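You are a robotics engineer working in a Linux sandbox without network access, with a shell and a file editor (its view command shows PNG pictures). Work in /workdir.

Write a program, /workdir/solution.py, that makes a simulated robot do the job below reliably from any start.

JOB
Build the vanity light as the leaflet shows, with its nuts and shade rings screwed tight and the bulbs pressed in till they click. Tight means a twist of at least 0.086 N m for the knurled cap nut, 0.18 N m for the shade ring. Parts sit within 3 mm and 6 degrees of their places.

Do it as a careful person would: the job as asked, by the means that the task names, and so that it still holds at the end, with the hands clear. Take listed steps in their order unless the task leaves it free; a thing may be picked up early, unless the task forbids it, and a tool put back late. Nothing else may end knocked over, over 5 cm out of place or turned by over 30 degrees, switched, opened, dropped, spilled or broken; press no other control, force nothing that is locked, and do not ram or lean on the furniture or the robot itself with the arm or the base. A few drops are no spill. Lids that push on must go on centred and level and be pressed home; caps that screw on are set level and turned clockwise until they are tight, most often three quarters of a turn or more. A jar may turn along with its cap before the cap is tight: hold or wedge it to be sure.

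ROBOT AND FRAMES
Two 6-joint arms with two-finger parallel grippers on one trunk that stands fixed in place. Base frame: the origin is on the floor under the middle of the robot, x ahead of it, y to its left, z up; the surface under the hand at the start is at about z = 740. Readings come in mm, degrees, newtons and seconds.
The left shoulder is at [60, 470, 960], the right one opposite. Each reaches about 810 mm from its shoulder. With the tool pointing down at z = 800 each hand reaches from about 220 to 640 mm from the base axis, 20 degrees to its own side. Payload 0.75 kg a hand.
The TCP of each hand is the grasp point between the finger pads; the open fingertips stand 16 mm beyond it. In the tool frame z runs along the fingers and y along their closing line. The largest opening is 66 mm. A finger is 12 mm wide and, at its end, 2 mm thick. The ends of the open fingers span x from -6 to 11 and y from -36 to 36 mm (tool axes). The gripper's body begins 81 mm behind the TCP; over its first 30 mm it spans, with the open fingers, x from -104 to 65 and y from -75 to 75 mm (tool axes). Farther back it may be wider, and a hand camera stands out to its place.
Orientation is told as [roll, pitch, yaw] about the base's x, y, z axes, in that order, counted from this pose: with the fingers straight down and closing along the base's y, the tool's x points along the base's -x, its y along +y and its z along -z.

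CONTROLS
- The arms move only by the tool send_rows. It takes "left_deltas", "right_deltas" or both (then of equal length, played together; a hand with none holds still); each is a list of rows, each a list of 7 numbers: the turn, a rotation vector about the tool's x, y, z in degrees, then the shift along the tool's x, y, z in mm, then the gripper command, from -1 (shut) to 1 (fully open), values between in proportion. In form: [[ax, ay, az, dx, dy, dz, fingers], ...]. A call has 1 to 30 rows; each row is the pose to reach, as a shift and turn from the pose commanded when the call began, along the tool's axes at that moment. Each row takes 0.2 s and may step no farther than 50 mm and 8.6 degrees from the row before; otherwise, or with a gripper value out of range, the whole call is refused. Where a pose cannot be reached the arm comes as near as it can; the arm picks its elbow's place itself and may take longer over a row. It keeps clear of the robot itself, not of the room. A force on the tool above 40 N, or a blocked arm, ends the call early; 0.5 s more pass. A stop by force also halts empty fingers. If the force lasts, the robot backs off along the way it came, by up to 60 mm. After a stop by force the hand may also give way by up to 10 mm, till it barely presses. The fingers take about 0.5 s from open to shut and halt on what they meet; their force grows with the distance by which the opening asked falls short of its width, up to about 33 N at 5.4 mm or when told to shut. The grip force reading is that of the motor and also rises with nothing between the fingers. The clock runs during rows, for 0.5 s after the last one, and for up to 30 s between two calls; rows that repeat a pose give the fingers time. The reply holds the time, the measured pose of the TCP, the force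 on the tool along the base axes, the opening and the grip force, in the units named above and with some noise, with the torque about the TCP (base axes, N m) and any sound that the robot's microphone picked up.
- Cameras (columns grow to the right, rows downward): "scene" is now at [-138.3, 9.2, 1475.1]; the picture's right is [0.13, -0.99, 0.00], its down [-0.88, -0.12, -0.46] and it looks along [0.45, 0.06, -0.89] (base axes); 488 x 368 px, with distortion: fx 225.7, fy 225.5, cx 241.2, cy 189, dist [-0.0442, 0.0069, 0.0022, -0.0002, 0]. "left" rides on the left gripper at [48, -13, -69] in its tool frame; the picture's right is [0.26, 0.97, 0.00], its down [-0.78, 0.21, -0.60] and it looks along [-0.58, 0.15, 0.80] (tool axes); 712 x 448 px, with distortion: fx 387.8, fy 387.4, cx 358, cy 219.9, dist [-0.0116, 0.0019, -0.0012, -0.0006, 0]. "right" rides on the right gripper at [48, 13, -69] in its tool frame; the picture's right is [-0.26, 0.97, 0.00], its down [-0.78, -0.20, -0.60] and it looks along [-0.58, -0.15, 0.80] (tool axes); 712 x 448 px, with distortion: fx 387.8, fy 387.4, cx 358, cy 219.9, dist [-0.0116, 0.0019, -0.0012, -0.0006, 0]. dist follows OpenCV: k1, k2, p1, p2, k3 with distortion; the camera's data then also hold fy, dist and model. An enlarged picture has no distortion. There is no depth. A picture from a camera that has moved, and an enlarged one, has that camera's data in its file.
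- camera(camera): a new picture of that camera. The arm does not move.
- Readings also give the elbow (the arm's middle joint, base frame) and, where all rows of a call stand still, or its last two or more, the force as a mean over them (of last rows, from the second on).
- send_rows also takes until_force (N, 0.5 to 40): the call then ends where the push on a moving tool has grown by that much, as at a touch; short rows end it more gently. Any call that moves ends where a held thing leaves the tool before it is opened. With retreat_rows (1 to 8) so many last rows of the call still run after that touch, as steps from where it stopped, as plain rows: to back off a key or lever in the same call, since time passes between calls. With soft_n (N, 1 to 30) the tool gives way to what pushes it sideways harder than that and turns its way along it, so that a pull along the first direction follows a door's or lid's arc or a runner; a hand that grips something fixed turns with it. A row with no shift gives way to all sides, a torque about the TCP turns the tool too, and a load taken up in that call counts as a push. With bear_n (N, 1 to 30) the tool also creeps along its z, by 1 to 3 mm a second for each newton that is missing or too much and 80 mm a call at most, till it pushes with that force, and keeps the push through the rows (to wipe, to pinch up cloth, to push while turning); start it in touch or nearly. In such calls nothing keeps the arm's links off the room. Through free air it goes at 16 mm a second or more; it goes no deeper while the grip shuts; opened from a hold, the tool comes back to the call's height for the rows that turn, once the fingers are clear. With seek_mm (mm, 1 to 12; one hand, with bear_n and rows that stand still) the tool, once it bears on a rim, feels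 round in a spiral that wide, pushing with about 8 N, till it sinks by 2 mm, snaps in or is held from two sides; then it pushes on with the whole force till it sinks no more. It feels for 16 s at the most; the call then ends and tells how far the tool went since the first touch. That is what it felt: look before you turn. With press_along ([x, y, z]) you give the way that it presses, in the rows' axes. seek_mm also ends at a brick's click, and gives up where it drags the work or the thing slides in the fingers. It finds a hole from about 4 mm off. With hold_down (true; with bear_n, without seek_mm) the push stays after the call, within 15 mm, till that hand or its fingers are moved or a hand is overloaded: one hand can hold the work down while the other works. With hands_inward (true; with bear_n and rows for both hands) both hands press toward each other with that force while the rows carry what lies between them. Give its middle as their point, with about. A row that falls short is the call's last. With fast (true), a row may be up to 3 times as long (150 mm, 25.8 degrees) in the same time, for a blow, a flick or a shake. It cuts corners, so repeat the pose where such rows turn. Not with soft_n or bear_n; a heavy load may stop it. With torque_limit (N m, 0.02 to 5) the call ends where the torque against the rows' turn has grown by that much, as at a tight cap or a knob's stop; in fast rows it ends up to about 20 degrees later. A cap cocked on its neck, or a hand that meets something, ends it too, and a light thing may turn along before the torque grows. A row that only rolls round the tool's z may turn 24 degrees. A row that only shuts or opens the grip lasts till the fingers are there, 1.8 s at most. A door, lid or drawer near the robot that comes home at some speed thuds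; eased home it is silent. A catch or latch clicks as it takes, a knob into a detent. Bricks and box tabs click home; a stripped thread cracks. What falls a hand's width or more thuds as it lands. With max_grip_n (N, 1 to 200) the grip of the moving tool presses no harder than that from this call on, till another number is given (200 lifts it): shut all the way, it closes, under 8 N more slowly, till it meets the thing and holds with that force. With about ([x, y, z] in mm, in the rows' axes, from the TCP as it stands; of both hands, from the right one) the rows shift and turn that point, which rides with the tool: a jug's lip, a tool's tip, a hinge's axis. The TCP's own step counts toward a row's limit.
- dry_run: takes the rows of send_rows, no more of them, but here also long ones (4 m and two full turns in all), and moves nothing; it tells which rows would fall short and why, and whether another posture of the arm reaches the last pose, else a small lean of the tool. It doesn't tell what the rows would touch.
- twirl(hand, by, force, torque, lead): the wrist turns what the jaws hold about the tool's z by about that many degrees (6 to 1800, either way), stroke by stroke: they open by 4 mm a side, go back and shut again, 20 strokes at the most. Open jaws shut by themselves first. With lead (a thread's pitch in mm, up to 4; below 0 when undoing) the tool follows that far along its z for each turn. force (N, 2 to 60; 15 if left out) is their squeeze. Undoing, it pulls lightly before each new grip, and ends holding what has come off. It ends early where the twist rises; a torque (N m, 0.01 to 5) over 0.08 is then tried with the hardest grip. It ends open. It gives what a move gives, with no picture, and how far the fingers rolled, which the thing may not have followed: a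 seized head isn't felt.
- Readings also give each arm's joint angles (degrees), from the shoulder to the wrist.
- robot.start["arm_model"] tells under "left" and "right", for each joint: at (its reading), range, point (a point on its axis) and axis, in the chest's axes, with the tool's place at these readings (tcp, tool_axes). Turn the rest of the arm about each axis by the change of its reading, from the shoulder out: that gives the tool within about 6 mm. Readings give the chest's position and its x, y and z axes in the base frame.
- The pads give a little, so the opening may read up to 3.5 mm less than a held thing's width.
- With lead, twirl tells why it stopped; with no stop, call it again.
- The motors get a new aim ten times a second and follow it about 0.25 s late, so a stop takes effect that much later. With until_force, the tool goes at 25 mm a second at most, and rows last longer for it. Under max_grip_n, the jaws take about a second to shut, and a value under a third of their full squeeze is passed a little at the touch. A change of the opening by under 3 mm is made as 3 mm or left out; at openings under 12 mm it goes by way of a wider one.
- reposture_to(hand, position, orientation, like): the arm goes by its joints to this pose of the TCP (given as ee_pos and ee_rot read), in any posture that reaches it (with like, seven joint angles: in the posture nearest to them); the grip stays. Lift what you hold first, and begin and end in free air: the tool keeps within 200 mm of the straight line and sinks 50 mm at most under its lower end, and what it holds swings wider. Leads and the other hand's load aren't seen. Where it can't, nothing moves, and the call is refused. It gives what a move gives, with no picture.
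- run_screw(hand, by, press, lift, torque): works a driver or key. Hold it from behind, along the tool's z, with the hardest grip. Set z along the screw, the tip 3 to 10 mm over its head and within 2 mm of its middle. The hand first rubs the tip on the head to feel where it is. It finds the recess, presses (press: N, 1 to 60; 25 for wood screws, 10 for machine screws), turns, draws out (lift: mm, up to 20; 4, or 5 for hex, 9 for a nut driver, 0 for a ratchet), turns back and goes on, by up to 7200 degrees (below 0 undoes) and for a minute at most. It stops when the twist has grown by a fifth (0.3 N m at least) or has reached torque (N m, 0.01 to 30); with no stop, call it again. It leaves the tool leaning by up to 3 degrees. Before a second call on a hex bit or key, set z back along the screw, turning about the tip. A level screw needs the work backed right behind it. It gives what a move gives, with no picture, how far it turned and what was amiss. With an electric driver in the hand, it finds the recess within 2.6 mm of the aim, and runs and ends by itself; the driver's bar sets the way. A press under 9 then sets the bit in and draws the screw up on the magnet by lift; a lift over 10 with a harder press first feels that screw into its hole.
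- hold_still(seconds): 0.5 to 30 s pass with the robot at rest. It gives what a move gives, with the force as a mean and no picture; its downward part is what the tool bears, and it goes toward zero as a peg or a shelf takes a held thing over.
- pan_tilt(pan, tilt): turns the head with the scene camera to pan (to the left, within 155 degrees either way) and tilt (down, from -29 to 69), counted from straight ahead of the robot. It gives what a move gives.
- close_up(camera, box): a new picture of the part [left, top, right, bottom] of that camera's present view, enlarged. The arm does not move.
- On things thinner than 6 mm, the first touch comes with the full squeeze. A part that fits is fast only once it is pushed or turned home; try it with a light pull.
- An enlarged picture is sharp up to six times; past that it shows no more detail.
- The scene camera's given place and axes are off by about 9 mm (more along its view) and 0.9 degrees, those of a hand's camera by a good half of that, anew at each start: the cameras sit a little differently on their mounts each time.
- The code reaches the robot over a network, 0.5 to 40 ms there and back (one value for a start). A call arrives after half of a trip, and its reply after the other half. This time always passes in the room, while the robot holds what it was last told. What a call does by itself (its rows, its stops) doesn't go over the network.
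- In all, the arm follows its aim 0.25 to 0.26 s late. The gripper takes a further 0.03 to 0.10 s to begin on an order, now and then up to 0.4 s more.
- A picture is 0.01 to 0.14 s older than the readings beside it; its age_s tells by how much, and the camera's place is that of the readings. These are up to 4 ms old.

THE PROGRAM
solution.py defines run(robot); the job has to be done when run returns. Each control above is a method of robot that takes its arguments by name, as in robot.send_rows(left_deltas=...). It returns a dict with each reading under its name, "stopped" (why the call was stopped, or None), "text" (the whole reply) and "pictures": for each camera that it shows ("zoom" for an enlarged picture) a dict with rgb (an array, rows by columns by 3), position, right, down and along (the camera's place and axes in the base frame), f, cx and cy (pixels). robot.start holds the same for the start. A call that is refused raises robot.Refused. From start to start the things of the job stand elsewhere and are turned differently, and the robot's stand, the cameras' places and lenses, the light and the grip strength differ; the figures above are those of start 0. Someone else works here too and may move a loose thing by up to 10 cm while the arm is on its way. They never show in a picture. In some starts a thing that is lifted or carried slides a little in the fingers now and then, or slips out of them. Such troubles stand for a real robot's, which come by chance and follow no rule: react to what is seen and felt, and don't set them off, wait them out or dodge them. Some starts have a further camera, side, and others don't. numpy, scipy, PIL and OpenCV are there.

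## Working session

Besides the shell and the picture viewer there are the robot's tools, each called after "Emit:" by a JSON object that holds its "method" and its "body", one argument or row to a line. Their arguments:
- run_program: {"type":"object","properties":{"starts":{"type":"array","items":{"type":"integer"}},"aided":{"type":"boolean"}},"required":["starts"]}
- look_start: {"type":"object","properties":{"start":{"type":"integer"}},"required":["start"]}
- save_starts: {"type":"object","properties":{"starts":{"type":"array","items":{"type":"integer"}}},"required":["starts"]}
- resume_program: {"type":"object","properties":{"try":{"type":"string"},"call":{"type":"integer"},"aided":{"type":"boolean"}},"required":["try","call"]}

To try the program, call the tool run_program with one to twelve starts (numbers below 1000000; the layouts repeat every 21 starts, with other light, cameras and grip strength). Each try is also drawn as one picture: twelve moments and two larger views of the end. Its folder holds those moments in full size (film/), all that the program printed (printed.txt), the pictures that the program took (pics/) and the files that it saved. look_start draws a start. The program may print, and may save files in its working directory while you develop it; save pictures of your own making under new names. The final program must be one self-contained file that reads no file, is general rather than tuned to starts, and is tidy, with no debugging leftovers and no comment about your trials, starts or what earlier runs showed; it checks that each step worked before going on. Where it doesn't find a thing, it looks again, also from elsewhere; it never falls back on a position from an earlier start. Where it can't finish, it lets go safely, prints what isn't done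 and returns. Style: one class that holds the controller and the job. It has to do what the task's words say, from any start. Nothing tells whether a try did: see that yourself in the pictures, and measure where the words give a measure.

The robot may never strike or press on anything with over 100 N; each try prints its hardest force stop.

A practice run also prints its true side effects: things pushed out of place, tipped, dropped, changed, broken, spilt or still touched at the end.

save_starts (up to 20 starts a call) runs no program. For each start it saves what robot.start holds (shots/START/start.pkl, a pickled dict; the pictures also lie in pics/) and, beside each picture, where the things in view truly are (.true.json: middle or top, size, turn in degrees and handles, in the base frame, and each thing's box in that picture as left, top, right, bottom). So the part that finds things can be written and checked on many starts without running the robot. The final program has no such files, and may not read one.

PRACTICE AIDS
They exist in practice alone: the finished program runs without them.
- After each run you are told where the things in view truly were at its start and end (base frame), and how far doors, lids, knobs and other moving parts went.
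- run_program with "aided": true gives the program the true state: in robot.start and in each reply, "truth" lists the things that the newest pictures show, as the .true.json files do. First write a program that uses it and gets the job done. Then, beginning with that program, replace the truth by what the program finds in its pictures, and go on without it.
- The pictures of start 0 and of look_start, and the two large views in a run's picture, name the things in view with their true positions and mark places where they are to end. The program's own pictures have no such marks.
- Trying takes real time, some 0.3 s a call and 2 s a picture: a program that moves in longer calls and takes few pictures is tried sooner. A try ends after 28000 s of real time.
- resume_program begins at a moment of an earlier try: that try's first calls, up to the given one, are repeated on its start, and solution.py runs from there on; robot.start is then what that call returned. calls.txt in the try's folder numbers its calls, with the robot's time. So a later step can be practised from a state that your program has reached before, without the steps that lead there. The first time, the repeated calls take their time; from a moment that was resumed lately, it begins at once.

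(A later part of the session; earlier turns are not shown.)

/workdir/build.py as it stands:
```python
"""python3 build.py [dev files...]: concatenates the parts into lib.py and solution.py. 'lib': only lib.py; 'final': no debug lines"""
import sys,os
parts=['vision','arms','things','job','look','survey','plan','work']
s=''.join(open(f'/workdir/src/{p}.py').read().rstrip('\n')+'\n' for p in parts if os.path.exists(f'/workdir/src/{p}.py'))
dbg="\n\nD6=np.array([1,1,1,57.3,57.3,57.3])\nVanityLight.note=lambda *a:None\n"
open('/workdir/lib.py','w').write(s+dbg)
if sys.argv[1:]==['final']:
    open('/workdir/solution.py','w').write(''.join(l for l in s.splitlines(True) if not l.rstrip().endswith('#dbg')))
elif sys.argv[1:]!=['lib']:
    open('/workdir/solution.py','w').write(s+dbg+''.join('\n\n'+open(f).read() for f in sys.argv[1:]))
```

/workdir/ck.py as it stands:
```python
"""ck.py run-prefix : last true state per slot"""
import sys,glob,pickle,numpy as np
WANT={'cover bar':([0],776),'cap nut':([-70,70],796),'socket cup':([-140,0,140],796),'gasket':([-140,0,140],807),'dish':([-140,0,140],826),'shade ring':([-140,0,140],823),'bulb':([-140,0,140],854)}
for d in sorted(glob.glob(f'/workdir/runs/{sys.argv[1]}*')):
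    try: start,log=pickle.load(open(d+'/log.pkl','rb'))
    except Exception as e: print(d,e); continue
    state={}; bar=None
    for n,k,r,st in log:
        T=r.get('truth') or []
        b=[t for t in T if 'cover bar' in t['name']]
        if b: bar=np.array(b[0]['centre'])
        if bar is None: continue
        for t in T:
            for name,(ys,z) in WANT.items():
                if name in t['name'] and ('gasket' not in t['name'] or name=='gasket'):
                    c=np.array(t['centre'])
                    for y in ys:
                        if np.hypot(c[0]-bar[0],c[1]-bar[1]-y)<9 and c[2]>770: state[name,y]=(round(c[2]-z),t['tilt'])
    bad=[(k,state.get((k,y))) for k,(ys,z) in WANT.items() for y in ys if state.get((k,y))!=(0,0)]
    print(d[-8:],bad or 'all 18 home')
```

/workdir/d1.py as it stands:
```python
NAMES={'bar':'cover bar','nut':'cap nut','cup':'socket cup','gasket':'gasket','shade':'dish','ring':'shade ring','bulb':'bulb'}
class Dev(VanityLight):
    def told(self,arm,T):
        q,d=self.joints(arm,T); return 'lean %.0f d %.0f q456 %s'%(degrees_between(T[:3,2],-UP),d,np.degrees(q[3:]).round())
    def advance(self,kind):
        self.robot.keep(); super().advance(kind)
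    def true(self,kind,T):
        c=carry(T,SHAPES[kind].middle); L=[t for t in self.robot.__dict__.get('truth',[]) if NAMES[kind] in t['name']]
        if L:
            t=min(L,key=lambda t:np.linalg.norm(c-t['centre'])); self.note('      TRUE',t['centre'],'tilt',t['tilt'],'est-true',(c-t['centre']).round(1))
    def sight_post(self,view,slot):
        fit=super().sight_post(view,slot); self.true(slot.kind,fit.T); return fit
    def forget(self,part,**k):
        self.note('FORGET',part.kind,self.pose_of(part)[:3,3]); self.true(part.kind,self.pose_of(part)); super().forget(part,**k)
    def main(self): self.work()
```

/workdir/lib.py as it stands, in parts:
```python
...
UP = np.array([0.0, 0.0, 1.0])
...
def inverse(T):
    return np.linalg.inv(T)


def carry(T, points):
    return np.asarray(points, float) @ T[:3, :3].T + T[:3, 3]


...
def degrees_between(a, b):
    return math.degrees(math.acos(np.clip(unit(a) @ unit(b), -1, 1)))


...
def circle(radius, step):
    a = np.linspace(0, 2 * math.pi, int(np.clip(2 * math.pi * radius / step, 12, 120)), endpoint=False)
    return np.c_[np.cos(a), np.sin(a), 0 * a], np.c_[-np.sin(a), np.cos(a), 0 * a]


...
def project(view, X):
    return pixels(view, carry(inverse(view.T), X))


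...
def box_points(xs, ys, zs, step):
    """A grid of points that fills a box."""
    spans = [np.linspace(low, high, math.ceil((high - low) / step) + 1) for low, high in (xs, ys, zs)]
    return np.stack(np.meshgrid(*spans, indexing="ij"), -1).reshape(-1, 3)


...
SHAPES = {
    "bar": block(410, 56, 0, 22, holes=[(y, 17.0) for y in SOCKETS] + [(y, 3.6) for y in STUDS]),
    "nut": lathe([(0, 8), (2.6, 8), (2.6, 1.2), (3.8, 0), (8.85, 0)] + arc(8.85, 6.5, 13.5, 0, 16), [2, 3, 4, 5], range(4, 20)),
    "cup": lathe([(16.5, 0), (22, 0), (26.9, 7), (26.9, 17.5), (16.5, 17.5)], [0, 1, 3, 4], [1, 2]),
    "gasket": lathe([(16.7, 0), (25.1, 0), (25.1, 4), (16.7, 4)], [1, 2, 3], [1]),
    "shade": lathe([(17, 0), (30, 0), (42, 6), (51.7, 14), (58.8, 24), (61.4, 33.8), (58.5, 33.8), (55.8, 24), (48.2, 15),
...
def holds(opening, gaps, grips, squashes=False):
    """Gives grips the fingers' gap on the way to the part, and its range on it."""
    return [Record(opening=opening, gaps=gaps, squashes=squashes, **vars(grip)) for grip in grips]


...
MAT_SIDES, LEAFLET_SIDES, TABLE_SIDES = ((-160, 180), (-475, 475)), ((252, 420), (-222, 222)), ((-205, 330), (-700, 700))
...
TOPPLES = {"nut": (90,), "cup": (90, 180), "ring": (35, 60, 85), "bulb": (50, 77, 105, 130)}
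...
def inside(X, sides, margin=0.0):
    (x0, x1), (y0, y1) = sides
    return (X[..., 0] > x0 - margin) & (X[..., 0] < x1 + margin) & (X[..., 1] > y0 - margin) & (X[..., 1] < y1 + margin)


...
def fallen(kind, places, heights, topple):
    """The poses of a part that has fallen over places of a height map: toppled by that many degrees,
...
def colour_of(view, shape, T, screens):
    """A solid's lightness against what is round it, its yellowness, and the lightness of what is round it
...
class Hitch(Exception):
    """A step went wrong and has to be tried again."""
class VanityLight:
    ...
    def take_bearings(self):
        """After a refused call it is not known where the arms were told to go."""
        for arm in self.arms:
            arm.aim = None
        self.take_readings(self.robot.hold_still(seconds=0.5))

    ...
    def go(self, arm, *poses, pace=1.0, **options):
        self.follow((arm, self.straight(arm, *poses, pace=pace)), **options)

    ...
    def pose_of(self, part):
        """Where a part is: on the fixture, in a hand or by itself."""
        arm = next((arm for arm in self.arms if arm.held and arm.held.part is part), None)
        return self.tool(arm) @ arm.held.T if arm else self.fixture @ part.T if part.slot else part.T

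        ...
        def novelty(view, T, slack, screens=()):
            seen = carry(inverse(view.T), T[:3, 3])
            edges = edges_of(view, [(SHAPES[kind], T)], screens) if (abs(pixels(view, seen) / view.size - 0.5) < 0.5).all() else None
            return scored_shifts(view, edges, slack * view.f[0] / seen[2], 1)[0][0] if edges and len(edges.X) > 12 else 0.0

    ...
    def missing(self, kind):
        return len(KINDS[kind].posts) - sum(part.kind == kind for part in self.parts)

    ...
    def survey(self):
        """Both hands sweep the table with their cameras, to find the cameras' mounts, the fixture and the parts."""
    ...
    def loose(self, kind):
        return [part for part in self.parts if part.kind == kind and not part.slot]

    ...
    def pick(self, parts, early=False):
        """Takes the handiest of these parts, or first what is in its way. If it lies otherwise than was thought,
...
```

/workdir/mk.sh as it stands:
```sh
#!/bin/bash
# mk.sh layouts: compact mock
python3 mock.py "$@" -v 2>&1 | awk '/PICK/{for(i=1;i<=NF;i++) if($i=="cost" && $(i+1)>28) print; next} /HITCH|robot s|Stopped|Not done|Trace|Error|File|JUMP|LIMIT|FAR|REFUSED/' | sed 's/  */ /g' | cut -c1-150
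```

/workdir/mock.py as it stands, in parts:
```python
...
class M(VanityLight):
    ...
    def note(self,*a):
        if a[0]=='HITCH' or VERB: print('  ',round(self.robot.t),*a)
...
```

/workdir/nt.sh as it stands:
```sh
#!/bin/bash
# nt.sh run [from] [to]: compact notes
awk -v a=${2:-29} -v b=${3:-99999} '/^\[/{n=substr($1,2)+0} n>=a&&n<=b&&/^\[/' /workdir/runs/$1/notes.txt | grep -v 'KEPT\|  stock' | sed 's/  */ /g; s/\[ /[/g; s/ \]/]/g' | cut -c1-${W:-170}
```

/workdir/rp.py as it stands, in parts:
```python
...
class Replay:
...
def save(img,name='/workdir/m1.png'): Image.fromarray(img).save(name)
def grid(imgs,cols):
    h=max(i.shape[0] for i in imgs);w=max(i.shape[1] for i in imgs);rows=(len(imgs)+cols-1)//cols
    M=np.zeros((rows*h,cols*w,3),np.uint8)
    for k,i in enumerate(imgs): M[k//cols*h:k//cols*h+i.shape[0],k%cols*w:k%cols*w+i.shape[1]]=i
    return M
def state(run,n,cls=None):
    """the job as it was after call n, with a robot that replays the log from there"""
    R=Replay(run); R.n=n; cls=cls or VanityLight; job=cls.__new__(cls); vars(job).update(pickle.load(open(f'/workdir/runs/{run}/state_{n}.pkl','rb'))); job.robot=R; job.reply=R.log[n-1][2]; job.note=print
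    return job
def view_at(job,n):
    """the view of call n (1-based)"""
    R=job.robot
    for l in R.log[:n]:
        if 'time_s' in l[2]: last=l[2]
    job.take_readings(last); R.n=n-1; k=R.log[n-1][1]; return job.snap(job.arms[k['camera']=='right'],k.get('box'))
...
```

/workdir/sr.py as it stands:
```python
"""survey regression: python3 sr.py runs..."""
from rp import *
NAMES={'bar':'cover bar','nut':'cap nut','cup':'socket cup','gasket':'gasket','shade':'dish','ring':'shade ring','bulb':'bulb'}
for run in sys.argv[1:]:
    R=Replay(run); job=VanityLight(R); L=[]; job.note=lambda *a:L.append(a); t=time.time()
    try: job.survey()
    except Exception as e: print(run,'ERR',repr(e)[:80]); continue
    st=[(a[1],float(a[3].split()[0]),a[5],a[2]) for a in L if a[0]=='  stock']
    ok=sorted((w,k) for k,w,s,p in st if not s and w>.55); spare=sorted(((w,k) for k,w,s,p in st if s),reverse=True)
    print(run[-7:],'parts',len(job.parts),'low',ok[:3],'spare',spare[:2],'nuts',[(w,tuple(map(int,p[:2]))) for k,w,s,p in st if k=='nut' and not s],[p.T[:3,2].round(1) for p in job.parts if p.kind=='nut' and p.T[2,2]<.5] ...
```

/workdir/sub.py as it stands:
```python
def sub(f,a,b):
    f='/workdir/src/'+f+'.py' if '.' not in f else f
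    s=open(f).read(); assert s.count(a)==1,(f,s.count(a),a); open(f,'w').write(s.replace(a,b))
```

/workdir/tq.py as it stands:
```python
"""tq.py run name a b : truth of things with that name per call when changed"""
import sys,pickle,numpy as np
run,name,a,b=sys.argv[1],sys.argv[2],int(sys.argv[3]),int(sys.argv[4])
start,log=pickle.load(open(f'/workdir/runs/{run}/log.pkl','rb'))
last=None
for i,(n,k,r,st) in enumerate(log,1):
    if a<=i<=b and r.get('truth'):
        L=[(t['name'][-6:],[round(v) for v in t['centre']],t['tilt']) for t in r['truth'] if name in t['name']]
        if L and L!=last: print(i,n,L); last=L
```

```bash
cd /workdir && for s in 148 149 151 153 157 158 162; do echo == $s; grep 'HITCH\|DROP' runs/029_start$s/notes.txt | sed 's/HITCH the //' | cut -c1-70 | tr '\n' ';'; echo; done; python3 ck.py 029 | cut -c1-200; cut -c1-150 /tmp/ff1.txt
```

```text
== 148
[37 50.6] DROP bar [357.04 139.07 829.09];[39 53.4] bar slipped out of the fingers;[144 220.3] DROP nut [358.56  43.16 830.9 ];[146 223.2] nut slipped out of the fingers;[401 539.2] DROP ring [524.08 102.67 814.46];[403 541.6] ring slipped out of the fingers;[636 875.9] DROP bulb [571.44 745.4  862.22];[638 878.4] bulb slipped out of the fingers;
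== 149
[514 738.1] ring is not tight yet;[555 885.6] ring does not meet its seat;[580 907.4] ring does not take the thread: it may be upside down;
== 151
[123 186.3] nut is not tight yet;[200 308.0] nut is not tight yet;[349 504.8] gasket lies otherwise in the fingers;[351 506.4] gasket lies otherwise in the fingers;[588 881.6] ring does not meet its seat;[613 902.8] ring does not take the thread: it may be upside down;[626 918.4] ring did not go onto its post;
== 153
[232 357.1] fingers missed the cup;[275 409.5] fingers missed the cup;[403 557.8] gasket is not seen on its seat;[670 1050.0] ring does not meet its seat;[699 1074.6] ring does not take the thread: it may be upside down;
== 157
[413 574.3] shade lies otherwise in the fingers;[512 783.5] ring does not meet its seat;[539 806.0] ring does not take the thread: it may be upside down;
== 158
[156 257.6] nut is not tight yet;[256 377.7] DROP gasket [360.3  237.02 831.21];[258 380.2] gasket slipped out of the fingers;[274 405.5] fingers missed the gasket;[295 427.9] gasket was not felt on its seat;[409 553.3] shade lies otherwise in the fingers;[470 641.8] DROP ring [589.17 224.94 866.76];[472 644.3] ring slipped out of the fingers;[594 830.1] DROP bulb [637.58 579.98 796.14];[596 832.5] bulb slipped out of the fingers;[628 871.9] HITCH no bulb can be reached;[640 944.7] hand did not get to its place;[640 944.7] HITCH no bulb can be reached;
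== 162
[51 63.6] DROP nut [413.61 -61.45 799.78];[53 66.1] nut slipped out of the fingers;[249 393.7] fingers missed the cup;[251 396.0] cup is not where it was;[325 480.6] DROP gasket [336.14  77.44 831.85];[327 483.0] gasket slipped out of the fingers;[383 540.7] DROP ring [517.22 101.96 836.82];[385 543.1] ring slipped out of the fingers;[580 842.5] DROP bulb [311.91 701.32 855.97];[582 845.0] bulb slipped out of the fingers;
start148 [('shade ring', None), ('bulb', None)]
start149 [('shade ring', (24, 180)), ('bulb', None)]
start151 [('shade ring', None), ('bulb', None)]
start152 [('cap nut', None), ('socket cup', None), ('socket cup', None), ('socket cup', None), ('gasket', None), ('gasket', None), ('gasket', None), ('dish', None), ('dish', None), ('dish', None), ('s
start153 [('bulb', None)]
start154 [('bulb', None)]
start157 all 18 home
start158 [('bulb', None)]
start159 [('shade ring', None), ('shade ring', None), ('shade ring', (0, 180)), ('bulb', None), ('bulb', None), ('bulb', None)]
start162 [('shade ring', None), ('bulb', None)]
025_start84 58 nut -> None 1s  [([403.0, 30.0, 775.0], 0)]
025_start84 149 cup -> (array([410., -48., 787.]), 40) 37s  [([409.0, -50.0, 786.0], 41), ([335.0, -161.0, 758.0], 0), ([420.0, -140.0, 758.0], 0)]
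025_start84 180 cup -> (array([438., 342., 796.]), 1) 70s  [([439.0, 339.0, 796.0], 0)]
025_start85 148 cup -> (array([477., 340., 787.]), 48) 38s  [([471.0, 350.0, 787.0], 48)]
025_start85 187 cup -> (array([451., 331., 796.]), 2) 32s  [([443.0, 150.0, 796.0], 0), ([444.0, 340.0, 796.0], 0)]
025_start85 391 bulb -> (array([447.,  28., 861.]), 114) 131s  [([443.0, 37.0, 859.0], 114)]
025_start88 146 cup -> (array([380.,  37., 765.]), 25) 47s  [([375.0, 37.0, 767.0], 26), ([420.0, -140.0, 758.0], 0)]
025_start88 175 cup -> (array([369., -61., 767.]), 24) 30s  [([367.0, -61.0, 762.0], 12)]
025_start88 226 cup -> (array([353., 202., 759.]), 179) 38s  [([351.0, 201.0, 758.0], 180), ([443.0, 290.0, 796.0], 0), ([443.0, 10.0, 796.0], 0)]
025_start88 367 ring -> (array([410., 153., 840.]), 64) 67s  [([409.0, 150.0, 833.0], 66), ([330.0, 187.0, 759.0], 0)]
```

```bash
cd /workdir && W=140 ./nt.sh 029_start152 39 62 | grep -v 'calib\|KEPT\|settle' | cut -c1-140 | head -24; echo; W=140 ./nt.sh 029_start152 77 175 | grep -v 'calib\|KEPT\|settle\|fixture' | cut -c1-140 | head -50
```

```text
[39 48.4] FORGET bar [330.53 58.11 802.06]
[39 48.4] TRUE [330.0, 53.0, 760.0] tilt 0 est-true [0.6 5. 53.1]
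[39 48.4] HITCH the bar slipped out of the fingers
[39 48.4] SEARCH bar [330.61 57.97 813.06] 0
[41 50.0] PICK bar left cost 4.3 grip 0 [329.75 59.79 748.84] lean 0 d 492 q456 [-4. 56. 36.] to 0.0
[43 52.8] part 0.88 0.90 n421 [-0.54 -0.47 0.33] axis [0. -0. 1.] z 749.2
[43 52.8] TRUE [330.0, 53.0, 760.0] tilt 0 est-true [-0.8 6.3 0.2]
[45 56.1] gap 55.4 high -1.4
[46 57.4] DELIVER bar cost 3.8 0.0 lean 0 d 563 q456 [-4. 71. 46.]
[47 59.1] STOPPED send_rows stopped in row 3 (left hand): the held thing left the tool; the commanded pose is now the measured one
[48 60.7] FORGET bar [350.84 57.21 867.01]
[48 60.7] TRUE [330.0, 53.0, 760.0] tilt 0 est-true [20.8 4.3 118.]
[48 60.7] HITCH the bar slipped out of the fingers
[48 60.7] SEARCH bar [350.85 57.25 878.01] 0
[49 61.8] UNSURE [-0.28 0.96 0.54 -0.21 -0.33 -0.54]
[52 63.6] PICK bar left cost 4.2 grip 0 [329.48 60.59 749.09] lean 0 d 491 q456 [-4. 55. 37.] to 0.0
[54 66.7] part 0.89 0.92 n410 [-0.28 0.03 0.03] axis [-0. -0. 1.] z 749.1
[54 66.7] TRUE [330.0, 53.0, 760.0] tilt 0 est-true [-0.8 7.6 0.1]
[56 69.9] gap 55.4 high 0.5
[57 71.3] DELIVER bar cost 3.8 0.0 lean 0 d 563 q456 [-4. 71. 46.]
[59 72.6] load 0.92 n428 [-0.16 -0. -0.11 0.2 -0.26 -0.01] at [-0.79 -0.02 22.36] gap 55.4

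[77 94.3] DROP nut [421.86 -252.04 819.41]
[79 96.5] FORGET nut [421.86 -251.25 819.91]
[79 96.5] TRUE [426.0, -263.0, 758.0] tilt 89 est-true [-4. 11.9 71.9]
[79 96.5] HITCH the nut slipped out of the fingers
[79 96.5] SEARCH nut [422.04 -251.11 829.9] 0
[84 98.5] seat 0.00 0.00 n0 [0. 0. 38.] tilt 0.0 want 38.0
[84 98.5] TRUE [426.0, -263.0, 758.0] tilt 89 est-true [17.9 251.2 39.]
[84 98.5] seat 0.00 0.00 n0 [0. 0. 38.] tilt 0.0 want 38.0
[84 98.5] TRUE [426.0, -263.0, 758.0] tilt 89 est-true [17.9 251.2 39.]
[84 98.5] seat 0.00 0.00 n0 [0. 0. 38.] tilt 0.0 want 38.0
[84 98.5] TRUE [426.0, -263.0, 758.0] tilt 89 est-true [17.9 251.2 39.]
[84 98.5] seat 0.00 0.00 n0 [0. 0. 38.] tilt 0.0 want 38.0
[84 98.5] TRUE [426.0, -263.0, 758.0] tilt 89 est-true [17.9 251.2 39.]
[84 98.5] seat 0.00 0.00 n0 [0. 0. 38.] tilt 0.0 want 38.0
[84 98.5] TRUE [426.0, -263.0, 758.0] tilt 89 est-true [16.4 391.2 39.]
[84 98.5] seat 0.00 0.00 n0 [0. 0. 38.] tilt 0.0 want 38.0
[84 98.5] TRUE [426.0, -263.0, 758.0] tilt 89 est-true [16.4 391.2 39.]
[84 98.5] seat 0.00 0.00 n0 [0. 0. 38.] tilt 0.0 want 38.0
[84 98.5] TRUE [426.0, -263.0, 758.0] tilt 89 est-true [16.4 391.2 39.]
[84 98.5] seat 0.00 0.00 n0 [0. 0. 38.] tilt 0.0 want 38.0
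[84 98.5] TRUE [426.0, -263.0, 758.0] tilt 89 est-true [16.4 391.2 39.]
[84 98.5] SEARCH nut [422.04 -251.11 829.9] 0.7
[89 101.2] seat 0.08 0.12 n22 [-0.1 0.08 43.8] tilt 0.3 want 38.0
[89 101.2] TRUE [426.0, -263.0, 758.0] tilt 89 est-true [13.9 246.9 44.8]
[89 101.2] seat 0.00 0.00 n0 [0. -0. 38.] tilt 0.0 want 38.0
[89 101.2] TRUE [426.0, -263.0, 758.0] tilt 89 est-true [14. 246.8 39.]
[89 101.2] seat 0.00 0.00 n0 [0. -0. 38.] tilt 0.0 want 38.0
[89 101.2] TRUE [426.0, -263.0, 758.0] tilt 89 est-true [14. 246.8 39.]
[89 101.2] seat 0.10 0.14 n43 [1.51 0.07 54.22] tilt 0.4 want 38.0
[89 101.2] TRUE [426.0, -263.0, 758.0] tilt 89 est-true [15.5 246.8 55.2]
[89 101.2] seat 0.13 0.20 n24 [0.79 -0.02 50.81] tilt 0.1 want 38.0
[89 101.2] TRUE [426.0, -263.0, 758.0] tilt 89 est-true [14.4 386.8 51.8]
[89 101.2] seat 0.00 0.00 n0 [-0. 0. 38.] tilt 0.0 want 38.0
[89 101.2] TRUE [426.0, -263.0, 758.0] tilt 89 est-true [13.6 386.8 39.]
[89 101.2] seat 0.00 0.00 n0 [-0. 0. 38.] tilt 0.0 want 38.0
[89 101.2] TRUE [426.0, -263.0, 758.0] tilt 89 est-true [13.6 386.8 39.]
[89 101.2] seat 0.19 0.28 n38 [2.94 -0.48 52.74] tilt 0.7 want 38.0
[89 101.2] TRUE [426.0, -263.0, 758.0] tilt 89 est-true [16.6 386.2 53.7]
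[89 101.2] SEARCH nut [422.04 -251.11 829.9] -0.7
[94 104.4] seat 0.00 0.00 n0 [0. -0. 38.] tilt 0.0 want 38.0
[94 104.4] TRUE [426.0, -263.0, 758.0] tilt 89 est-true [14. 246.8 39.]
[94 104.4] seat 0.00 0.00 n0 [0. -0. 38.] tilt 0.0 want 38.0
[94 104.4] TRUE [426.0, -263.0, 758.0] tilt 89 est-true [14. 246.8 39.]
[94 104.4] seat 0.00 0.00 n0 [0. -0. 38.] tilt 0.0 want 38.0
[94 104.4] TRUE [426.0, -263.0, 758.0] tilt 89 est-true [14. 246.8 39.]
[94 104.4] seat 0.00 0.00 n0 [0. -0. 38.] tilt 0.0 want 38.0
[94 104.4] TRUE [426.0, -263.0, 758.0] tilt 89 est-true [14. 246.8 39.]
[94 104.4] seat 0.00 0.00 n0 [-0. 0. 38.] tilt 0.0 want 38.0
[94 104.4] TRUE [426.0, -263.0, 758.0] tilt 89 est-true [13.6 386.8 39.]
[94 104.4] seat 0.00 0.00 n0 [-0. 0. 38.] tilt 0.0 want 38.0
```

```bash
cd /workdir && W=140 ./nt.sh 029_start154 74 480 | grep 'DROP\|FORGET\|stock\|PICK\|fallen\| part ' | cut -c1-125 | awk '/fallen/{if(++n>2)next} !/fallen/{n=0} {print}' | head -64; python3 tq.py 029_start154 nut 74 90 | tail -3 | cut -c1-200
```

```text
[74 94.0] DROP nut [415.06 -295.75 853.3]
[76 96.5] FORGET nut [415.71 -294.33 855.39]
[81 98.6] PICK nut right cost 2.0 grip 4 [416.75 -297.87 749.7] lean 20 d 440 q456 [-15. 62. 145.] to -70.0
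[83 102.0] part 0.75 0.75 n58 [-1.89 1.37 -2.18] axis [0. -0. 1.] z 747.5
[176 250.7] PICK nut right cost 11.3 grip 12 [240.3 -572.5 749.17] lean 43 d 332 q456 [23. 64. 28.] to 70.0
[178 255.0] part 0.38 0.40 n54 [1.3 16.87 -0.06] axis [-0. -1. -0.] z 749.1
[178 255.0] FORGET nut [240.3 -572.5 749.17]
[193 262.3] fallen nut [226.94 -664.88 753.04] 0.67 0.69 new 0.68 tilt 88
[193 262.3] PICK nut right cost 11.1 grip 12 [232.14 -656.34 752.74] lean 40 d 330 q456 [36. 59. 22.] to 70.0
[195 294.0] part 0.24 0.24 n85 [-8.72 3.94 -6.93] axis [0.72 0.69 -0.08] z 745.8
[195 294.0] FORGET nut [232.14 -656.34 752.74]
[210 300.8] fallen nut [152.41 -786.68 739.55] 0.65 0.65 new 0.63 tilt 93
[210 300.8] PICK nut right cost 16.8 grip 33 [157.4 -778.04 740.15] lean 27 d 406 q456 [20. 61. 25.] to 70.0
[212 332.7] part 0.42 0.48 n55 [18.23 -5.72 13.55] axis [-0.78 0.63 0.] z 753.7
[212 332.7] PICK nut right cost 12.5 grip 12 [175.63 -783.76 753.69] lean 46 d 271 q456 [88. 45. 49.] to 70.0
[214 335.4] part 0.56 0.56 n70 [3.15 29.14 6.66] axis [0. -1. -0.08] z 760.4
[214 335.4] PICK nut right cost 11.5 grip 12 [178.79 -754.62 760.35] lean 47 d 469 q456 [12. 89. 11.] to 70.0
[216 338.3] part 0.30 0.38 n53 [1.05 10.56 -2.97] axis [-0.03 -1. -0.01] z 757.4
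[216 338.3] FORGET nut [178.79 -754.62 760.35]
[231 343.9] fallen nut [148.21 -721.11 750.44] 0.66 0.74 new 0.72 tilt 79
[231 343.9] PICK nut right cost 9.9 grip 12 [148.4 -711.3 748.49] lean 31 d 371 q456 [10. 63. 10.] to 70.0
[233 375.6] part 0.27 0.32 n61 [3.34 -6.34 -2.89] axis [-0.07 -0.98 0.18] z 745.6
[233 375.6] FORGET nut [148.4 -711.3 748.49]
[248 381.1] fallen nut [168.06 -728.76 745.12] 0.64 0.67 new 0.71 tilt 83
[248 381.1] PICK nut right cost 10.3 grip 12 [168.69 -718.86 743.83] lean 35 d 394 q456 [13. 68. 12.] to 70.0
[250 412.9] part 0.32 0.35 n68 [9.41 -13.38 1.4] axis [-0.99 -0.13 0.06] z 745.2
[250 412.9] FORGET nut [168.69 -718.86 743.83]
[265 418.3] fallen nut [100.48 -819.06 750.01] 0.64 0.66 new 0.65 tilt 90
[265 418.3] PICK nut right cost 10.8 grip 12 [100.5 -809.06 749.98] lean 42 d 496 q456 [5. 90. 5.] to 70.0
[267 450.2] part 0.25 0.32 n49 [12.98 13.48 3.15] axis [-0.01 -1. 0.] z 753.1
[267 450.2] FORGET nut [100.5 -809.06 749.98]
[282 455.7] fallen nut [96.74 -773.7 751.04] 0.57 0.70 new 0.69 tilt 4
[282 455.7] fallen nut [139.39 -750.72 747.19] 0.57 0.64 new 0.68 tilt 93
[312 527.6] PICK nut right cost 10.7 grip 12 [157.03 -778.45 747.43] lean 37 d 429 q456 [23. 72. 24.] to 70.0
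[314 559.5] part 0.45 0.45 n74 [6.03 -22.04 7.22] axis [-0.78 0.63 -0.] z 754.7
[314 559.5] PICK nut right cost 12.5 grip 12 [163.06 -800.49 754.65] lean 46 d 289 q456 [83. 46. 53.] to 70.0
[316 562.0] part 0.37 0.42 n66 [7.68 27.55 -1.86] axis [0.21 -0.98 -0.03] z 752.8
[316 562.0] FORGET nut [163.06 -800.49 754.65]
[331 568.3] fallen nut [120.39 -749.23 751.65] 0.56 0.71 new 0.63 tilt 8
[331 568.3] fallen nut [148.4 -739.44 755.6] 0.52 0.69 new 0.71 tilt 78
[346 604.9] PICK nut right cost 12.3 grip 33 [176.65 -772.68 752.65] lean 33 d 444 q456 [11. 75. 13.] to 70.0
[348 636.8] part 0.29 0.31 n77 [14.2 -19.43 5.62] axis [-1. -0.03 -0.01] z 758.3
[348 636.8] FORGET nut [176.65 -772.68 752.65]
[363 642.3] fallen nut [107.36 -739.9 747.86] 0.58 0.67 new 0.62 tilt 4
[363 642.3] fallen nut [120.59 -843.31 750.65] 0.54 0.67 new 0.68 tilt 2
[378 677.5] PICK nut right cost 10.3 grip 12 [139.52 -739.77 748.92] lean 35 d 412 q456 [9. 72. 9.] to 70.0
[380 709.2] part 0.32 0.34 n64 [14.03 -11.94 -8.44] axis [-0.99 -0.12 0.05] z 740.5
[380 709.2] FORGET nut [139.52 -739.77 748.92]
[395 714.6] fallen nut [117.34 -900.56 739.72] 0.66 0.67 new 0.60 tilt 110
[395 714.6] PICK nut right cost 20.6 grip 37 [112.41 -892.55 743.1] lean 35 d 549 q456 [-10. 93. -15.] to 70.0
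[397 746.9] part 0.35 0.35 n95 [23.05 -31.8 9.17] axis [-0.61 0.79 0.04] z 752.3
[397 746.9] FORGET nut [112.41 -892.55 743.1]
[412 752.5] fallen nut [126.6 -805.42 755.86] 0.64 0.69 new 0.68 tilt 84
[412 752.5] PICK nut right cost 10.3 grip 12 [126.75 -795.48 754.79] lean 36 d 466 q456 [7. 82. 8.] to 70.0
[414 784.3] part 0.28 0.32 n65 [7.09 -3.13 -8.89] axis [-0.07 -0.99 0.1] z 745.9
[414 784.3] FORGET nut [126.75 -795.48 754.79]
[429 789.6] fallen nut [65.25 -762.56 746.28] 0.52 0.67 new 0.65 tilt 5
[429 789.6] fallen nut [138.15 -743.57 747.95] 0.52 0.65 new 0.67 tilt 83
[459 859.9] PICK nut right cost 10.8 grip 12 [206.02 -710.35 753.67] lean 39 d 410 q456 [17. 74. 15.] to 70.0
[461 891.6] part 0.30 0.38 n53 [-5.2 19.1 -2.15] axis [0. -0.98 0.22] z 751.5
[461 891.6] FORGET nut [206.02 -710.35 753.67]
[476 897.0] fallen nut [146.48 -812.86 750.34] 0.58 0.73 new 0.64 tilt 9
[476 897.0] fallen nut [206.39 -713.02 744.98] 0.51 0.68 new 0.66 tilt 89
87 send_rows [('ap nut', [444, -12, 840], 1), ('ap nut', [261, -344, 750], 0)]
89 send_rows [('ap nut', [444, -23, 813], 1), ('ap nut', [261, -344, 750], 0)]
90 send_rows [('ap nut', [440, -25, 809], 1), ('ap nut', [261, -344, 750], 0)]
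```

```bash
cd /workdir && grep 'stock nut' runs/029_start154/notes.txt | cut -c1-100 | head; W=140 ./nt.sh 029_start154 476 560 | grep 'SEARCH\|stock\|PICK\| part ' | cut -c1-110 | head -20; cat > n5.py <<'EOF'
from rp import *
run='029_start154'; job=state(run,min(int(f.split('_')[-1][:-4]) for f in glob.glob(f'runs/{run}/state_*')))
ims=[]
for n in range(1,30):
    l=job.robot.log[n-1]
    if l[0] in('camera','close_up') and l[1]['camera']=='right':
        v=view_at(job,n); img=v.rgb.copy(); hit=False
        for X,c in (((261,-348,750),(0,255,0)),((240,-572,749),(255,0,0))):
            u=project(v,np.array(X,float))
            if (u>0).all() and (u<v.size).all(): cv2.circle(img,tuple(map(int,u)),26,c,1); hit=True
        if hit: ims.append(cv2.resize(img,(712,448))); print(n,l[0])
save(grid(ims[:4],2))
EOF
rm -f m1.png; python3 n5.py
```

```text
[30 10.5]   stock nut [ 417. -299.  759.] 0.74 0.92 tilt 0 
[30 10.5]   stock nut [ 268. -342.  750.] 0.54 0.94 tilt 9 
[81 98.6]   stock nut [ 417. -298.  760.] 0.66 0.79 tilt 0 
[176 250.7]   stock nut [ 240. -582.  749.] 0.66 0.69 tilt 90 
[176 250.7]   stock nut [ 240. -514.  749.] 0.65 0.65 tilt 90 SPARE
[516 1002.8]   stock nut [ 265. -343.  749.] 0.65 0.79 tilt 6 
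[476 897.0] SEARCH nut [126.6 -805.42 755.86] 0
[481 928.5] SEARCH nut [126.6 -805.42 755.86] 0.7
[486 930.0] SEARCH nut [126.6 -805.42 755.86] -0.7
[491 932.1] SEARCH nut [117.34 -900.56 739.72] 0
[496 963.4] SEARCH nut [117.34 -900.56 739.72] 0.7
[501 964.9] SEARCH nut [117.34 -900.56 739.72] -0.7
[506 967.0] SEARCH nut [332.85 -548.69 749.] 0
[511 999.1] SEARCH nut [333.53 -308.7 749.] 0
[516 1002.8] PICK nut right cost 9.7 grip 3 [265.71 -342.23 739.29] lean 14 d 292 q456 [1. 41. 5.] to [343.16 
[518 1005.8] part 0.63 0.73 n44 [-1.47 0.52 2.84] axis [-0.03 0.01 1.] z 742.1
[527 1017.5] PICK nut left cost 0.2 grip 0 [344.37 50.35 749.] lean 0 d 508 q456 [-5. 58. -3.] to 70.0
[532 1024.7] part 0.75 0.76 n56 [-1.23 -0.67 2.06] axis [-0.01 0. 1.] z 751.1
9 camera
10 close_up
11 close_up
```

View /workdir/m1.png

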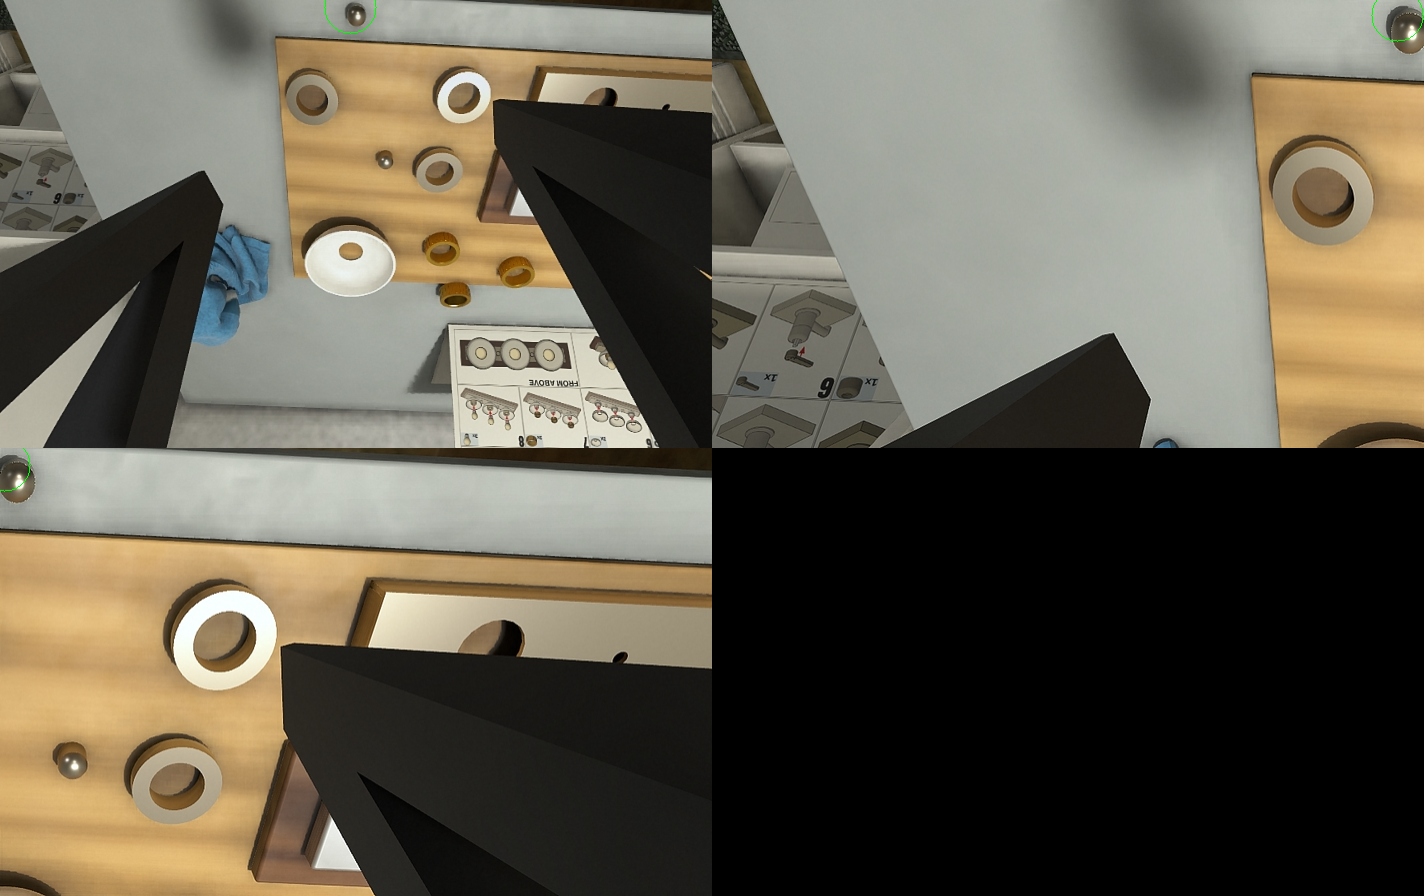

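```bash
cd /workdir && grep -h 'stock nut' runs/02[4789]_*/notes.txt | sed 's/.*\] \+\([0-9.]*\) \([0-9.]*\) tilt \([0-9]*\) *\(.*\)/\1 \2 \3 \4/' | sort -n | awk '{printf "%s/%s/%s%s  ",$1,$2,$3,($4?"S":"")}' | fold -w 200; echo; cat > n6.py <<'EOF'
from rp import *
class J(VanityLight):
    def add_part(self,kind,T,askew=False): return super().add_part(kind,T,askew)
    def sightings(self,grounds,kind,screens):
        F=super().sightings(grounds,kind,screens)
        if kind=='nut':
            for f in sorted(F,key=lambda f:-f.worth)[:3]: print(self.run[-3:],f.place.round(),'w %.2f s %.2f share %.2f n %d'%(f.worth,f.score,f.share,f.count),colour_of(f.view,SHAPES[kind],f.T,screens+f.view.screens),'tilt %.0f'%degrees_between(f.T[:3,2],UP),flush=True)
        return F
for run in sys.argv[1:]:
    job=J(Replay(run)); job.run=run; job.note=lambda *a:None; job.survey()
EOF
(python3 n6.py 029_start152 029_start157 029_start148 > /tmp/n6.txt &) ; python3 n6.py 029_start154 029_start162 029_start151; sleep 3; cat /tmp/n6.txt
```

```text
0.50/0.50/0  0.50/0.50/90  0.50/0.50/90  0.50/0.56/90  0.50/0.65/90  0.50/0.77/89  0.51/0.51/0  0.51/0.51/90  0.51/0.52/0  0.51/0.52/1  0.51/0.53/0  0.51/0.55/0  0.52/0.51/90  0.52/0.52/0  0.53/0.53/0
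  0.53/0.54/90  0.53/0.63/90  0.53/0.65/88  0.54/0.94/9  0.55/0.60/88  0.55/0.70/0  0.58/0.67/0  0.58/0.69/0  0.58/0.70/0  0.58/0.76/5  0.59/0.71/0  0.59/0.76/1  0.60/0.75/0  0.60/0.80/0  0.61/0.74/1 
 0.61/0.83/0  0.62/0.77/0  0.62/0.77/2  0.62/0.83/2  0.63/0.76/0  0.63/0.79/0  0.63/0.79/0  0.63/0.79/1  0.63/0.84/91S  0.64/0.78/0  0.64/0.87/0  0.65/0.65/90S  0.65/0.77/0  0.65/0.79/6  0.65/0.81/0  
0.65/0.82/0  0.65/0.82/0  0.65/0.83/0  0.65/0.83/0  0.65/0.84/0  0.65/0.84/0  0.66/0.69/90  0.66/0.79/0  0.67/0.84/0  0.67/0.84/0  0.67/0.84/0  0.67/0.84/90  0.67/0.85/0  0.67/0.86/0  0.67/0.86/90  0.
67/0.87/0  0.67/0.87/0  0.67/0.88/0  0.68/0.82/0  0.68/0.83/0  0.68/0.84/0  0.68/0.85/1  0.68/0.86/0  0.68/0.87/0  0.68/0.88/1  0.68/0.89/0  0.68/0.90/0  0.69/0.70/88  0.69/0.70/88  0.69/0.80/0  0.69/
0.86/0  0.69/0.87/0  0.69/0.87/0  0.69/0.87/0  0.69/0.88/1  0.70/0.85/0  0.70/0.85/1  0.70/0.89/0  0.70/0.91/0  0.71/0.85/0  0.71/0.85/0  0.71/0.89/0  0.72/0.88/1  0.72/0.91/0  0.73/0.75/88  0.74/0.75
/88  0.74/0.87/0  0.74/0.92/0  0.76/0.94/0  0.77/0.77/0  0.79/0.79/0  0.79/0.81/0  0.82/0.83/0  0.82/0.84/0  0.82/0.84/0  0.82/0.85/0  0.83/0.84/0  0.83/0.85/0  0.83/0.86/0  0.84/0.85/0  0.84/0.85/0  
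0.84/0.86/90  0.86/0.88/0  0.87/0.89/1  
154 [ 417. -299.  759.] w 0.74 s 0.92 share 0.47 n 35 [-0.43  0.43 -0.08] tilt 0
154 [ 268. -342.  750.] w 0.54 s 0.94 share 0.27 n 20 [-0.59  0.27 -0.03] tilt 9
154 [366. 495. 760.] w 0.49 s 0.81 share 0.28 n 21 [-0.19  0.53 -0.17] tilt 0
162 [ 413. -125.  759.] w 0.63 s 0.79 share 0.45 n 33 [-0.4   0.47 -0.05] tilt 0
162 [ 438. -296.  750.] w 0.61 s 0.83 share 0.40 n 29 [-0.43  0.22 -0.02] tilt 0
151 [642. -67. 748.] w 0.69 s 0.70 share 0.66 n 45 [-0.2   0.27 -0.22] tilt 88
151 [ 480. -213.  759.] w 0.64 s 0.78 share 0.46 n 34 [-0.33  0.4  -0.18] tilt 0
151 [590. 562. 758.] w 0.56 s 0.58 share 0.73 n 51 [-0.39  0.15 -0.27] tilt 90
152 [ 423. -314.  758.] w 0.69 s 0.87 share 0.47 n 35 [-0.34  0.48 -0.16] tilt 0
152 [ 280. -379.  750.] w 0.69 s 0.86 share 0.46 n 34 [-0.44  0.34 -0.13] tilt 0
152 [711. 648. 748.] w 0.47 s 0.55 share 0.59 n 44 [-0.31  0.47 -0.34] tilt 90
157 [ 436. -312.  750.] w 0.67 s 0.86 share 0.44 n 32 [-0.43  0.16 -0.03] tilt 0
157 [ 441. -104.  759.] w 0.65 s 0.84 share 0.43 n 32 [-0.34  0.42 -0.1 ] tilt 0
148 [ 386. -397.  750.] w 0.72 s 0.91 share 0.46 n 34 [-0.43  0.21 -0.03] tilt 0
148 [ 447. -206.  759.] w 0.68 s 0.90 share 0.43 n 33 [-0.34  0.48 -0.1 ] tilt 0
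```

```bash
cd /workdir && cp -r src old/src_029 && python3 - <<'EOF'
from sub import sub
sub('look','''(0.45 if kind == "bar" else 0.65)''','''(0.45 if kind in ("bar", "nut") else 0.65)''')
sub('survey','''        places, fits = near + box_points((-160, 160), (-160, 160), (0, 0), 16), []
        for topple in (0, *TOPPLES.get(kind, ())):
            starts = [(novelty(view, T, 8), view, T) for T in fallen(kind, places, heights, topple) for view in views]
''','''        places, fits = near + box_points((-160, 160), (-160, 160), (0, 0), 16), []
        places = places[self.on_table(places)]
        for topple in (0, *TOPPLES.get(kind, ())):
            starts = [(novelty(view, T, 8), view, T) for T in fallen(kind, places, heights, topple) for view in views]
''')
sub('survey','''    def past_peg(self, place):''','''    def on_table(self, places, margin=-8.0):
        """Which places lie on the part of the table that is not behind the leaflet."""
        own = carry(inverse(self.mat), places)
        return inside(own, TABLE_SIDES, margin) & ~inside(own, LEAFLET_SIDES, -margin)

    def past_peg(self, place):''')
sub('survey','''        own = carry(inverse(self.mat), X)
        free = inside(own, TABLE_SIDES) & ~inside(own, LEAFLET_SIDES) & (carry(inverse(view.T), X)[:, 2] > 0)
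''','''        free = self.on_table(X, 0.0) & (carry(inverse(view.T), X)[:, 2] > 0)
''')
sub('survey','''not inside(carry(inverse(self.mat), place), TABLE_SIDES, 60):''','''not self.on_table(place, 60.0):''')
sub('survey','''if inside(carry(inverse(self.mat), fit.place), TABLE_SIDES)]''','''if self.on_table(fit.place)]''')
sub('survey','''        """Strikes off a part that is not where it was thought to be. A phantom may never have been there."""
        entry = (part.kind, carry(self.pose_of(part), SHAPES[part.kind].middle))
        self.lost.append(part.kind)
        self.last_seen.append(entry)
        self.phantoms += [entry] * phantom
''','''        """Strikes off a part that is not where it was thought to be. A phantom may never have been there,
        so only the first two of a kind draw the search to their places."""
        entry = (part.kind, carry(self.pose_of(part), SHAPES[part.kind].middle))
        self.lost.append(part.kind)
        if not phantom or sum(kind == part.kind for kind, _ in self.phantoms) < 2:
            self.last_seen.append(entry)
        if phantom:
            self.phantoms.append(entry)
''')
sub('survey','''        views, count, least = [], self.missing(kind), 0.6 if kind == "nut" else 0.66
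''','''        views, count = [], self.missing(kind)
''')
sub('survey','''for view in fresh], least)''','''for view in fresh], 0.66)''')
sub('work','''        else:
            self.pick(self.loose(kind))
''','''        else:
            self.pick([part for part in self.loose(kind) if part.askew] or self.loose(kind))
''')
sub('work','''        """Takes the next step toward having all parts of a kind mounted."""''','''        """Takes the next step toward having all parts of a kind mounted. One that lies askew may block a post,
        and is taken first."""''')
sub('work','''        for _ in range(90):''','''        for _ in range(120):''')
sub('work','''            except (Hitch, self.robot.Refused) as hitch:
                self.note('HITCH', hitch)  #dbg
                hitches += 1
                if not isinstance(hitch, Hitch):
                    self.take_bearings()
                if hitches > 14:
                    raise
''','''            except (Hitch, ValueError, self.robot.Refused) as hitch:
                self.note('HITCH', hitch if isinstance(hitch, Hitch) else 'ERROR ' + __import__('traceback').format_exc())  #dbg
                hitches += 1
                if not isinstance(hitch, Hitch):
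                    self.take_bearings()
                if hitches > 18:
                    raise Hitch(hitch) from hitch
''')
sub('work','''        """Repeats a step till done() holds. It gives up after too many hitches or steps."""''','''        """Repeats a step till done() holds. A refused call, or a fit that breaks down, counts as a hitch.
        It gives up after too many hitches or steps."""''')
sub('work','''        except (Hitch, self.robot.Refused) as hitch:
            print(f"Stopped''','''        except Hitch as hitch:
            print(f"Stopped''')
sub('work','''            except (Hitch, self.robot.Refused) as hitch:
                print(f"The {arm.name}''','''            except Hitch as hitch:
                print(f"The {arm.name}''')
sub('job','''        """After a refused call it is not known where the arms were told to go."""''','''        """After a call that broke off it is not known where the arms were told to go."""''')
EOF
python3 build.py lib; R=$(ls runs | grep '^02[89]'); (python3 sr.py $(echo $R | cut -d' ' -f1-10) > /tmp/sr1.txt 2>&1 &); python3 sr.py $(echo $R | cut -d' ' -f11-20) 2>&1 | sed 's/np.float64//g; s/array//g' | cut -c1-230; sleep 5; sed 's/array//g' /tmp/sr1.txt | cut -c1-230
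```

```text
tart148 parts 18 low [(0.68, 'bulb'), (0.73, 'bulb'), (0.74, 'gasket')] spare [] nuts [(0.88, (386, -397)), (0.85, (447, -206))] [] 23s
tart149 parts 18 low [(0.73, 'bulb'), (0.73, 'gasket'), (0.75, 'cup')] spare [] nuts [(0.81, (389, -160)), (0.76, (423, -169))] [] 24s
tart151 parts 18 low [(0.69, 'nut'), (0.74, 'gasket'), (0.74, 'ring')] spare [] nuts [(0.79, (483, -212)), (0.69, (642, -67))] [([ 1., -0.,  0.])] 24s
tart152 parts 18 low [(0.71, 'bulb'), (0.74, 'bulb'), (0.75, 'gasket')] spare [] nuts [(0.85, (280, -379)), (0.84, (423, -314))] [] 25s
tart153 parts 18 low [(0.72, 'bulb'), (0.74, 'gasket'), (0.77, 'bulb')] spare [] nuts [(0.83, (554, -270)), (0.82, (493, -150))] [] 24s
tart154 parts 18 low [(0.67, 'nut'), (0.73, 'bulb'), (0.74, 'gasket')] spare [] nuts [(0.89, (417, -299)), (0.67, (268, -342))] [] 25s
tart157 parts 18 low [(0.7, 'ring'), (0.71, 'bulb'), (0.75, 'gasket')] spare [] nuts [(0.84, (436, -312)), (0.81, (441, -104))] [] 24s
tart158 parts 17 low [(0.72, 'cup'), (0.75, 'gasket'), (0.76, 'gasket')] spare [] nuts [(0.86, (319, 100)), (0.81, (447, 10))] [] 26s
tart159 parts 18 low [(0.73, 'gasket'), (0.74, 'nut'), (0.76, 'gasket')] spare [] nuts [(0.82, (371, -244)), (0.74, (454, -233))] [] 28s
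tart162 parts 18 low [(0.74, 'gasket'), (0.75, 'gasket'), (0.76, 'gasket')] spare [] nuts [(0.78, (413, -125)), (0.76, (438, -296))] [] 29s
tart126 parts 18 low [(0.7, 'cup'), (0.75, 'bulb'), (0.75, 'gasket')] spare [] nuts [(0.82, (431, -216)), (0.81, (267, -263))] [([-1. , -0.1, -0. ])] 24s
tart127 parts 18 low [(0.7, 'bulb'), (0.75, 'bar'), (0.76, 'bulb')] spare [] nuts [(0.85, (384, -398)), (0.84, (446, -207))] [] 23s
tart128 parts 18 low [(0.7, 'bulb'), (0.74, 'bulb'), (0.74, 'bulb')] spare [] nuts [(0.83, (387, -160)), (0.82, (422, -167))] [] 23s
tart129 parts 18 low [(0.71, 'ring'), (0.73, 'nut'), (0.74, 'gasket')] spare [] nuts [(0.75, (486, -248)), (0.73, (411, -240))] [] 24s
tart130 parts 18 low [(0.73, 'nut'), (0.74, 'bulb'), (0.74, 'gasket')] spare [] nuts [(0.84, (482, -213)), (0.73, (643, -66))] [([ 1., -0.,  0.])] 23s
tart132 parts 18 low [(0.71, 'bulb'), (0.76, 'gasket'), (0.76, 'ring')] spare [] nuts [(0.86, (555, -263)), (0.83, (496, -145))] [] 23s
tart133 parts 18 low [(0.71, 'ring'), (0.76, 'bulb'), (0.76, 'gasket')] spare [] nuts [(0.85, (416, -303)), (0.78, (267, -343))] [] 24s
tart136 parts 18 low [(0.71, 'ring'), (0.73, 'bulb'), (0.76, 'gasket')] spare [] nuts [(0.84, (443, -104)), (0.83, (436, -313))] [] 26s
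tart139 parts 18 low [(0.69, 'ring'), (0.71, 'bulb'), (0.73, 'cup')] spare [] nuts [(0.76, (474, -97)), (0.75, (308, -209))] [] 28s
tart143 parts 18 low [(0.62, 'bulb'), (0.74, 'bulb'), (0.76, 'gasket')] spare [] nuts [(0.83, (423, -148)), (0.8, (526, -14))] [] 26s
```

```bash
cd /workdir && for r in 028 029; do for d in runs/${r}_*; do echo -n "$(stat -c %y $d/state_3*.pkl | sort | head -1 | cut -c12-16)-$(stat -c %y $d/log.pkl | cut -c12-16)-$(stat -c %y $d/film.png | cut -c12-16)($(grep -o 'real seconds.*' $d/notes.txt | cut -d' ' -f3)) "; done; echo; done; ./mk.sh 4 10
```

```text
01:36-02:06-00:00(1931) 01:33-02:05-00:00(2051) 01:35-02:06-00:00(1963) 01:33-02:08-00:00(2192) 01:38-02:10-00:00(2107) 01:33-02:07-00:00(2181) 01:38-02:09-00:00(2017) 01:34-02:05-00:00(2041) 01:36-02:08-00:00(2034) 01:36-02:08-00:00(2052) 
03:13-03:47-00:00(2199) 03:13-04:07-00:00(3401) 03:13-04:05-00:00(3286) 03:14-03:42-00:00(1808) 03:14-04:05-00:00(3190) 03:14-04:33-00:00(4898) 03:13-04:00-00:00(2957) 03:14-03:49-00:00(2246) 03:14-04:04-00:00(3078) 03:14-03:47-00:00(2123) 
 85 PICK nut right cost 42.7 grip 44 [627.64 -53.47 748.85] lean 36 to [318.17 -14.38]
4 robot s 659 calls 410 pics 71 real 26 {}
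10 robot s 627 calls 390 pics 67 real 22 {}
```

```bash
cd /workdir && python3 build.py d1.py harness.py && cp -r src old/src_030
```

```text
(no output)
```

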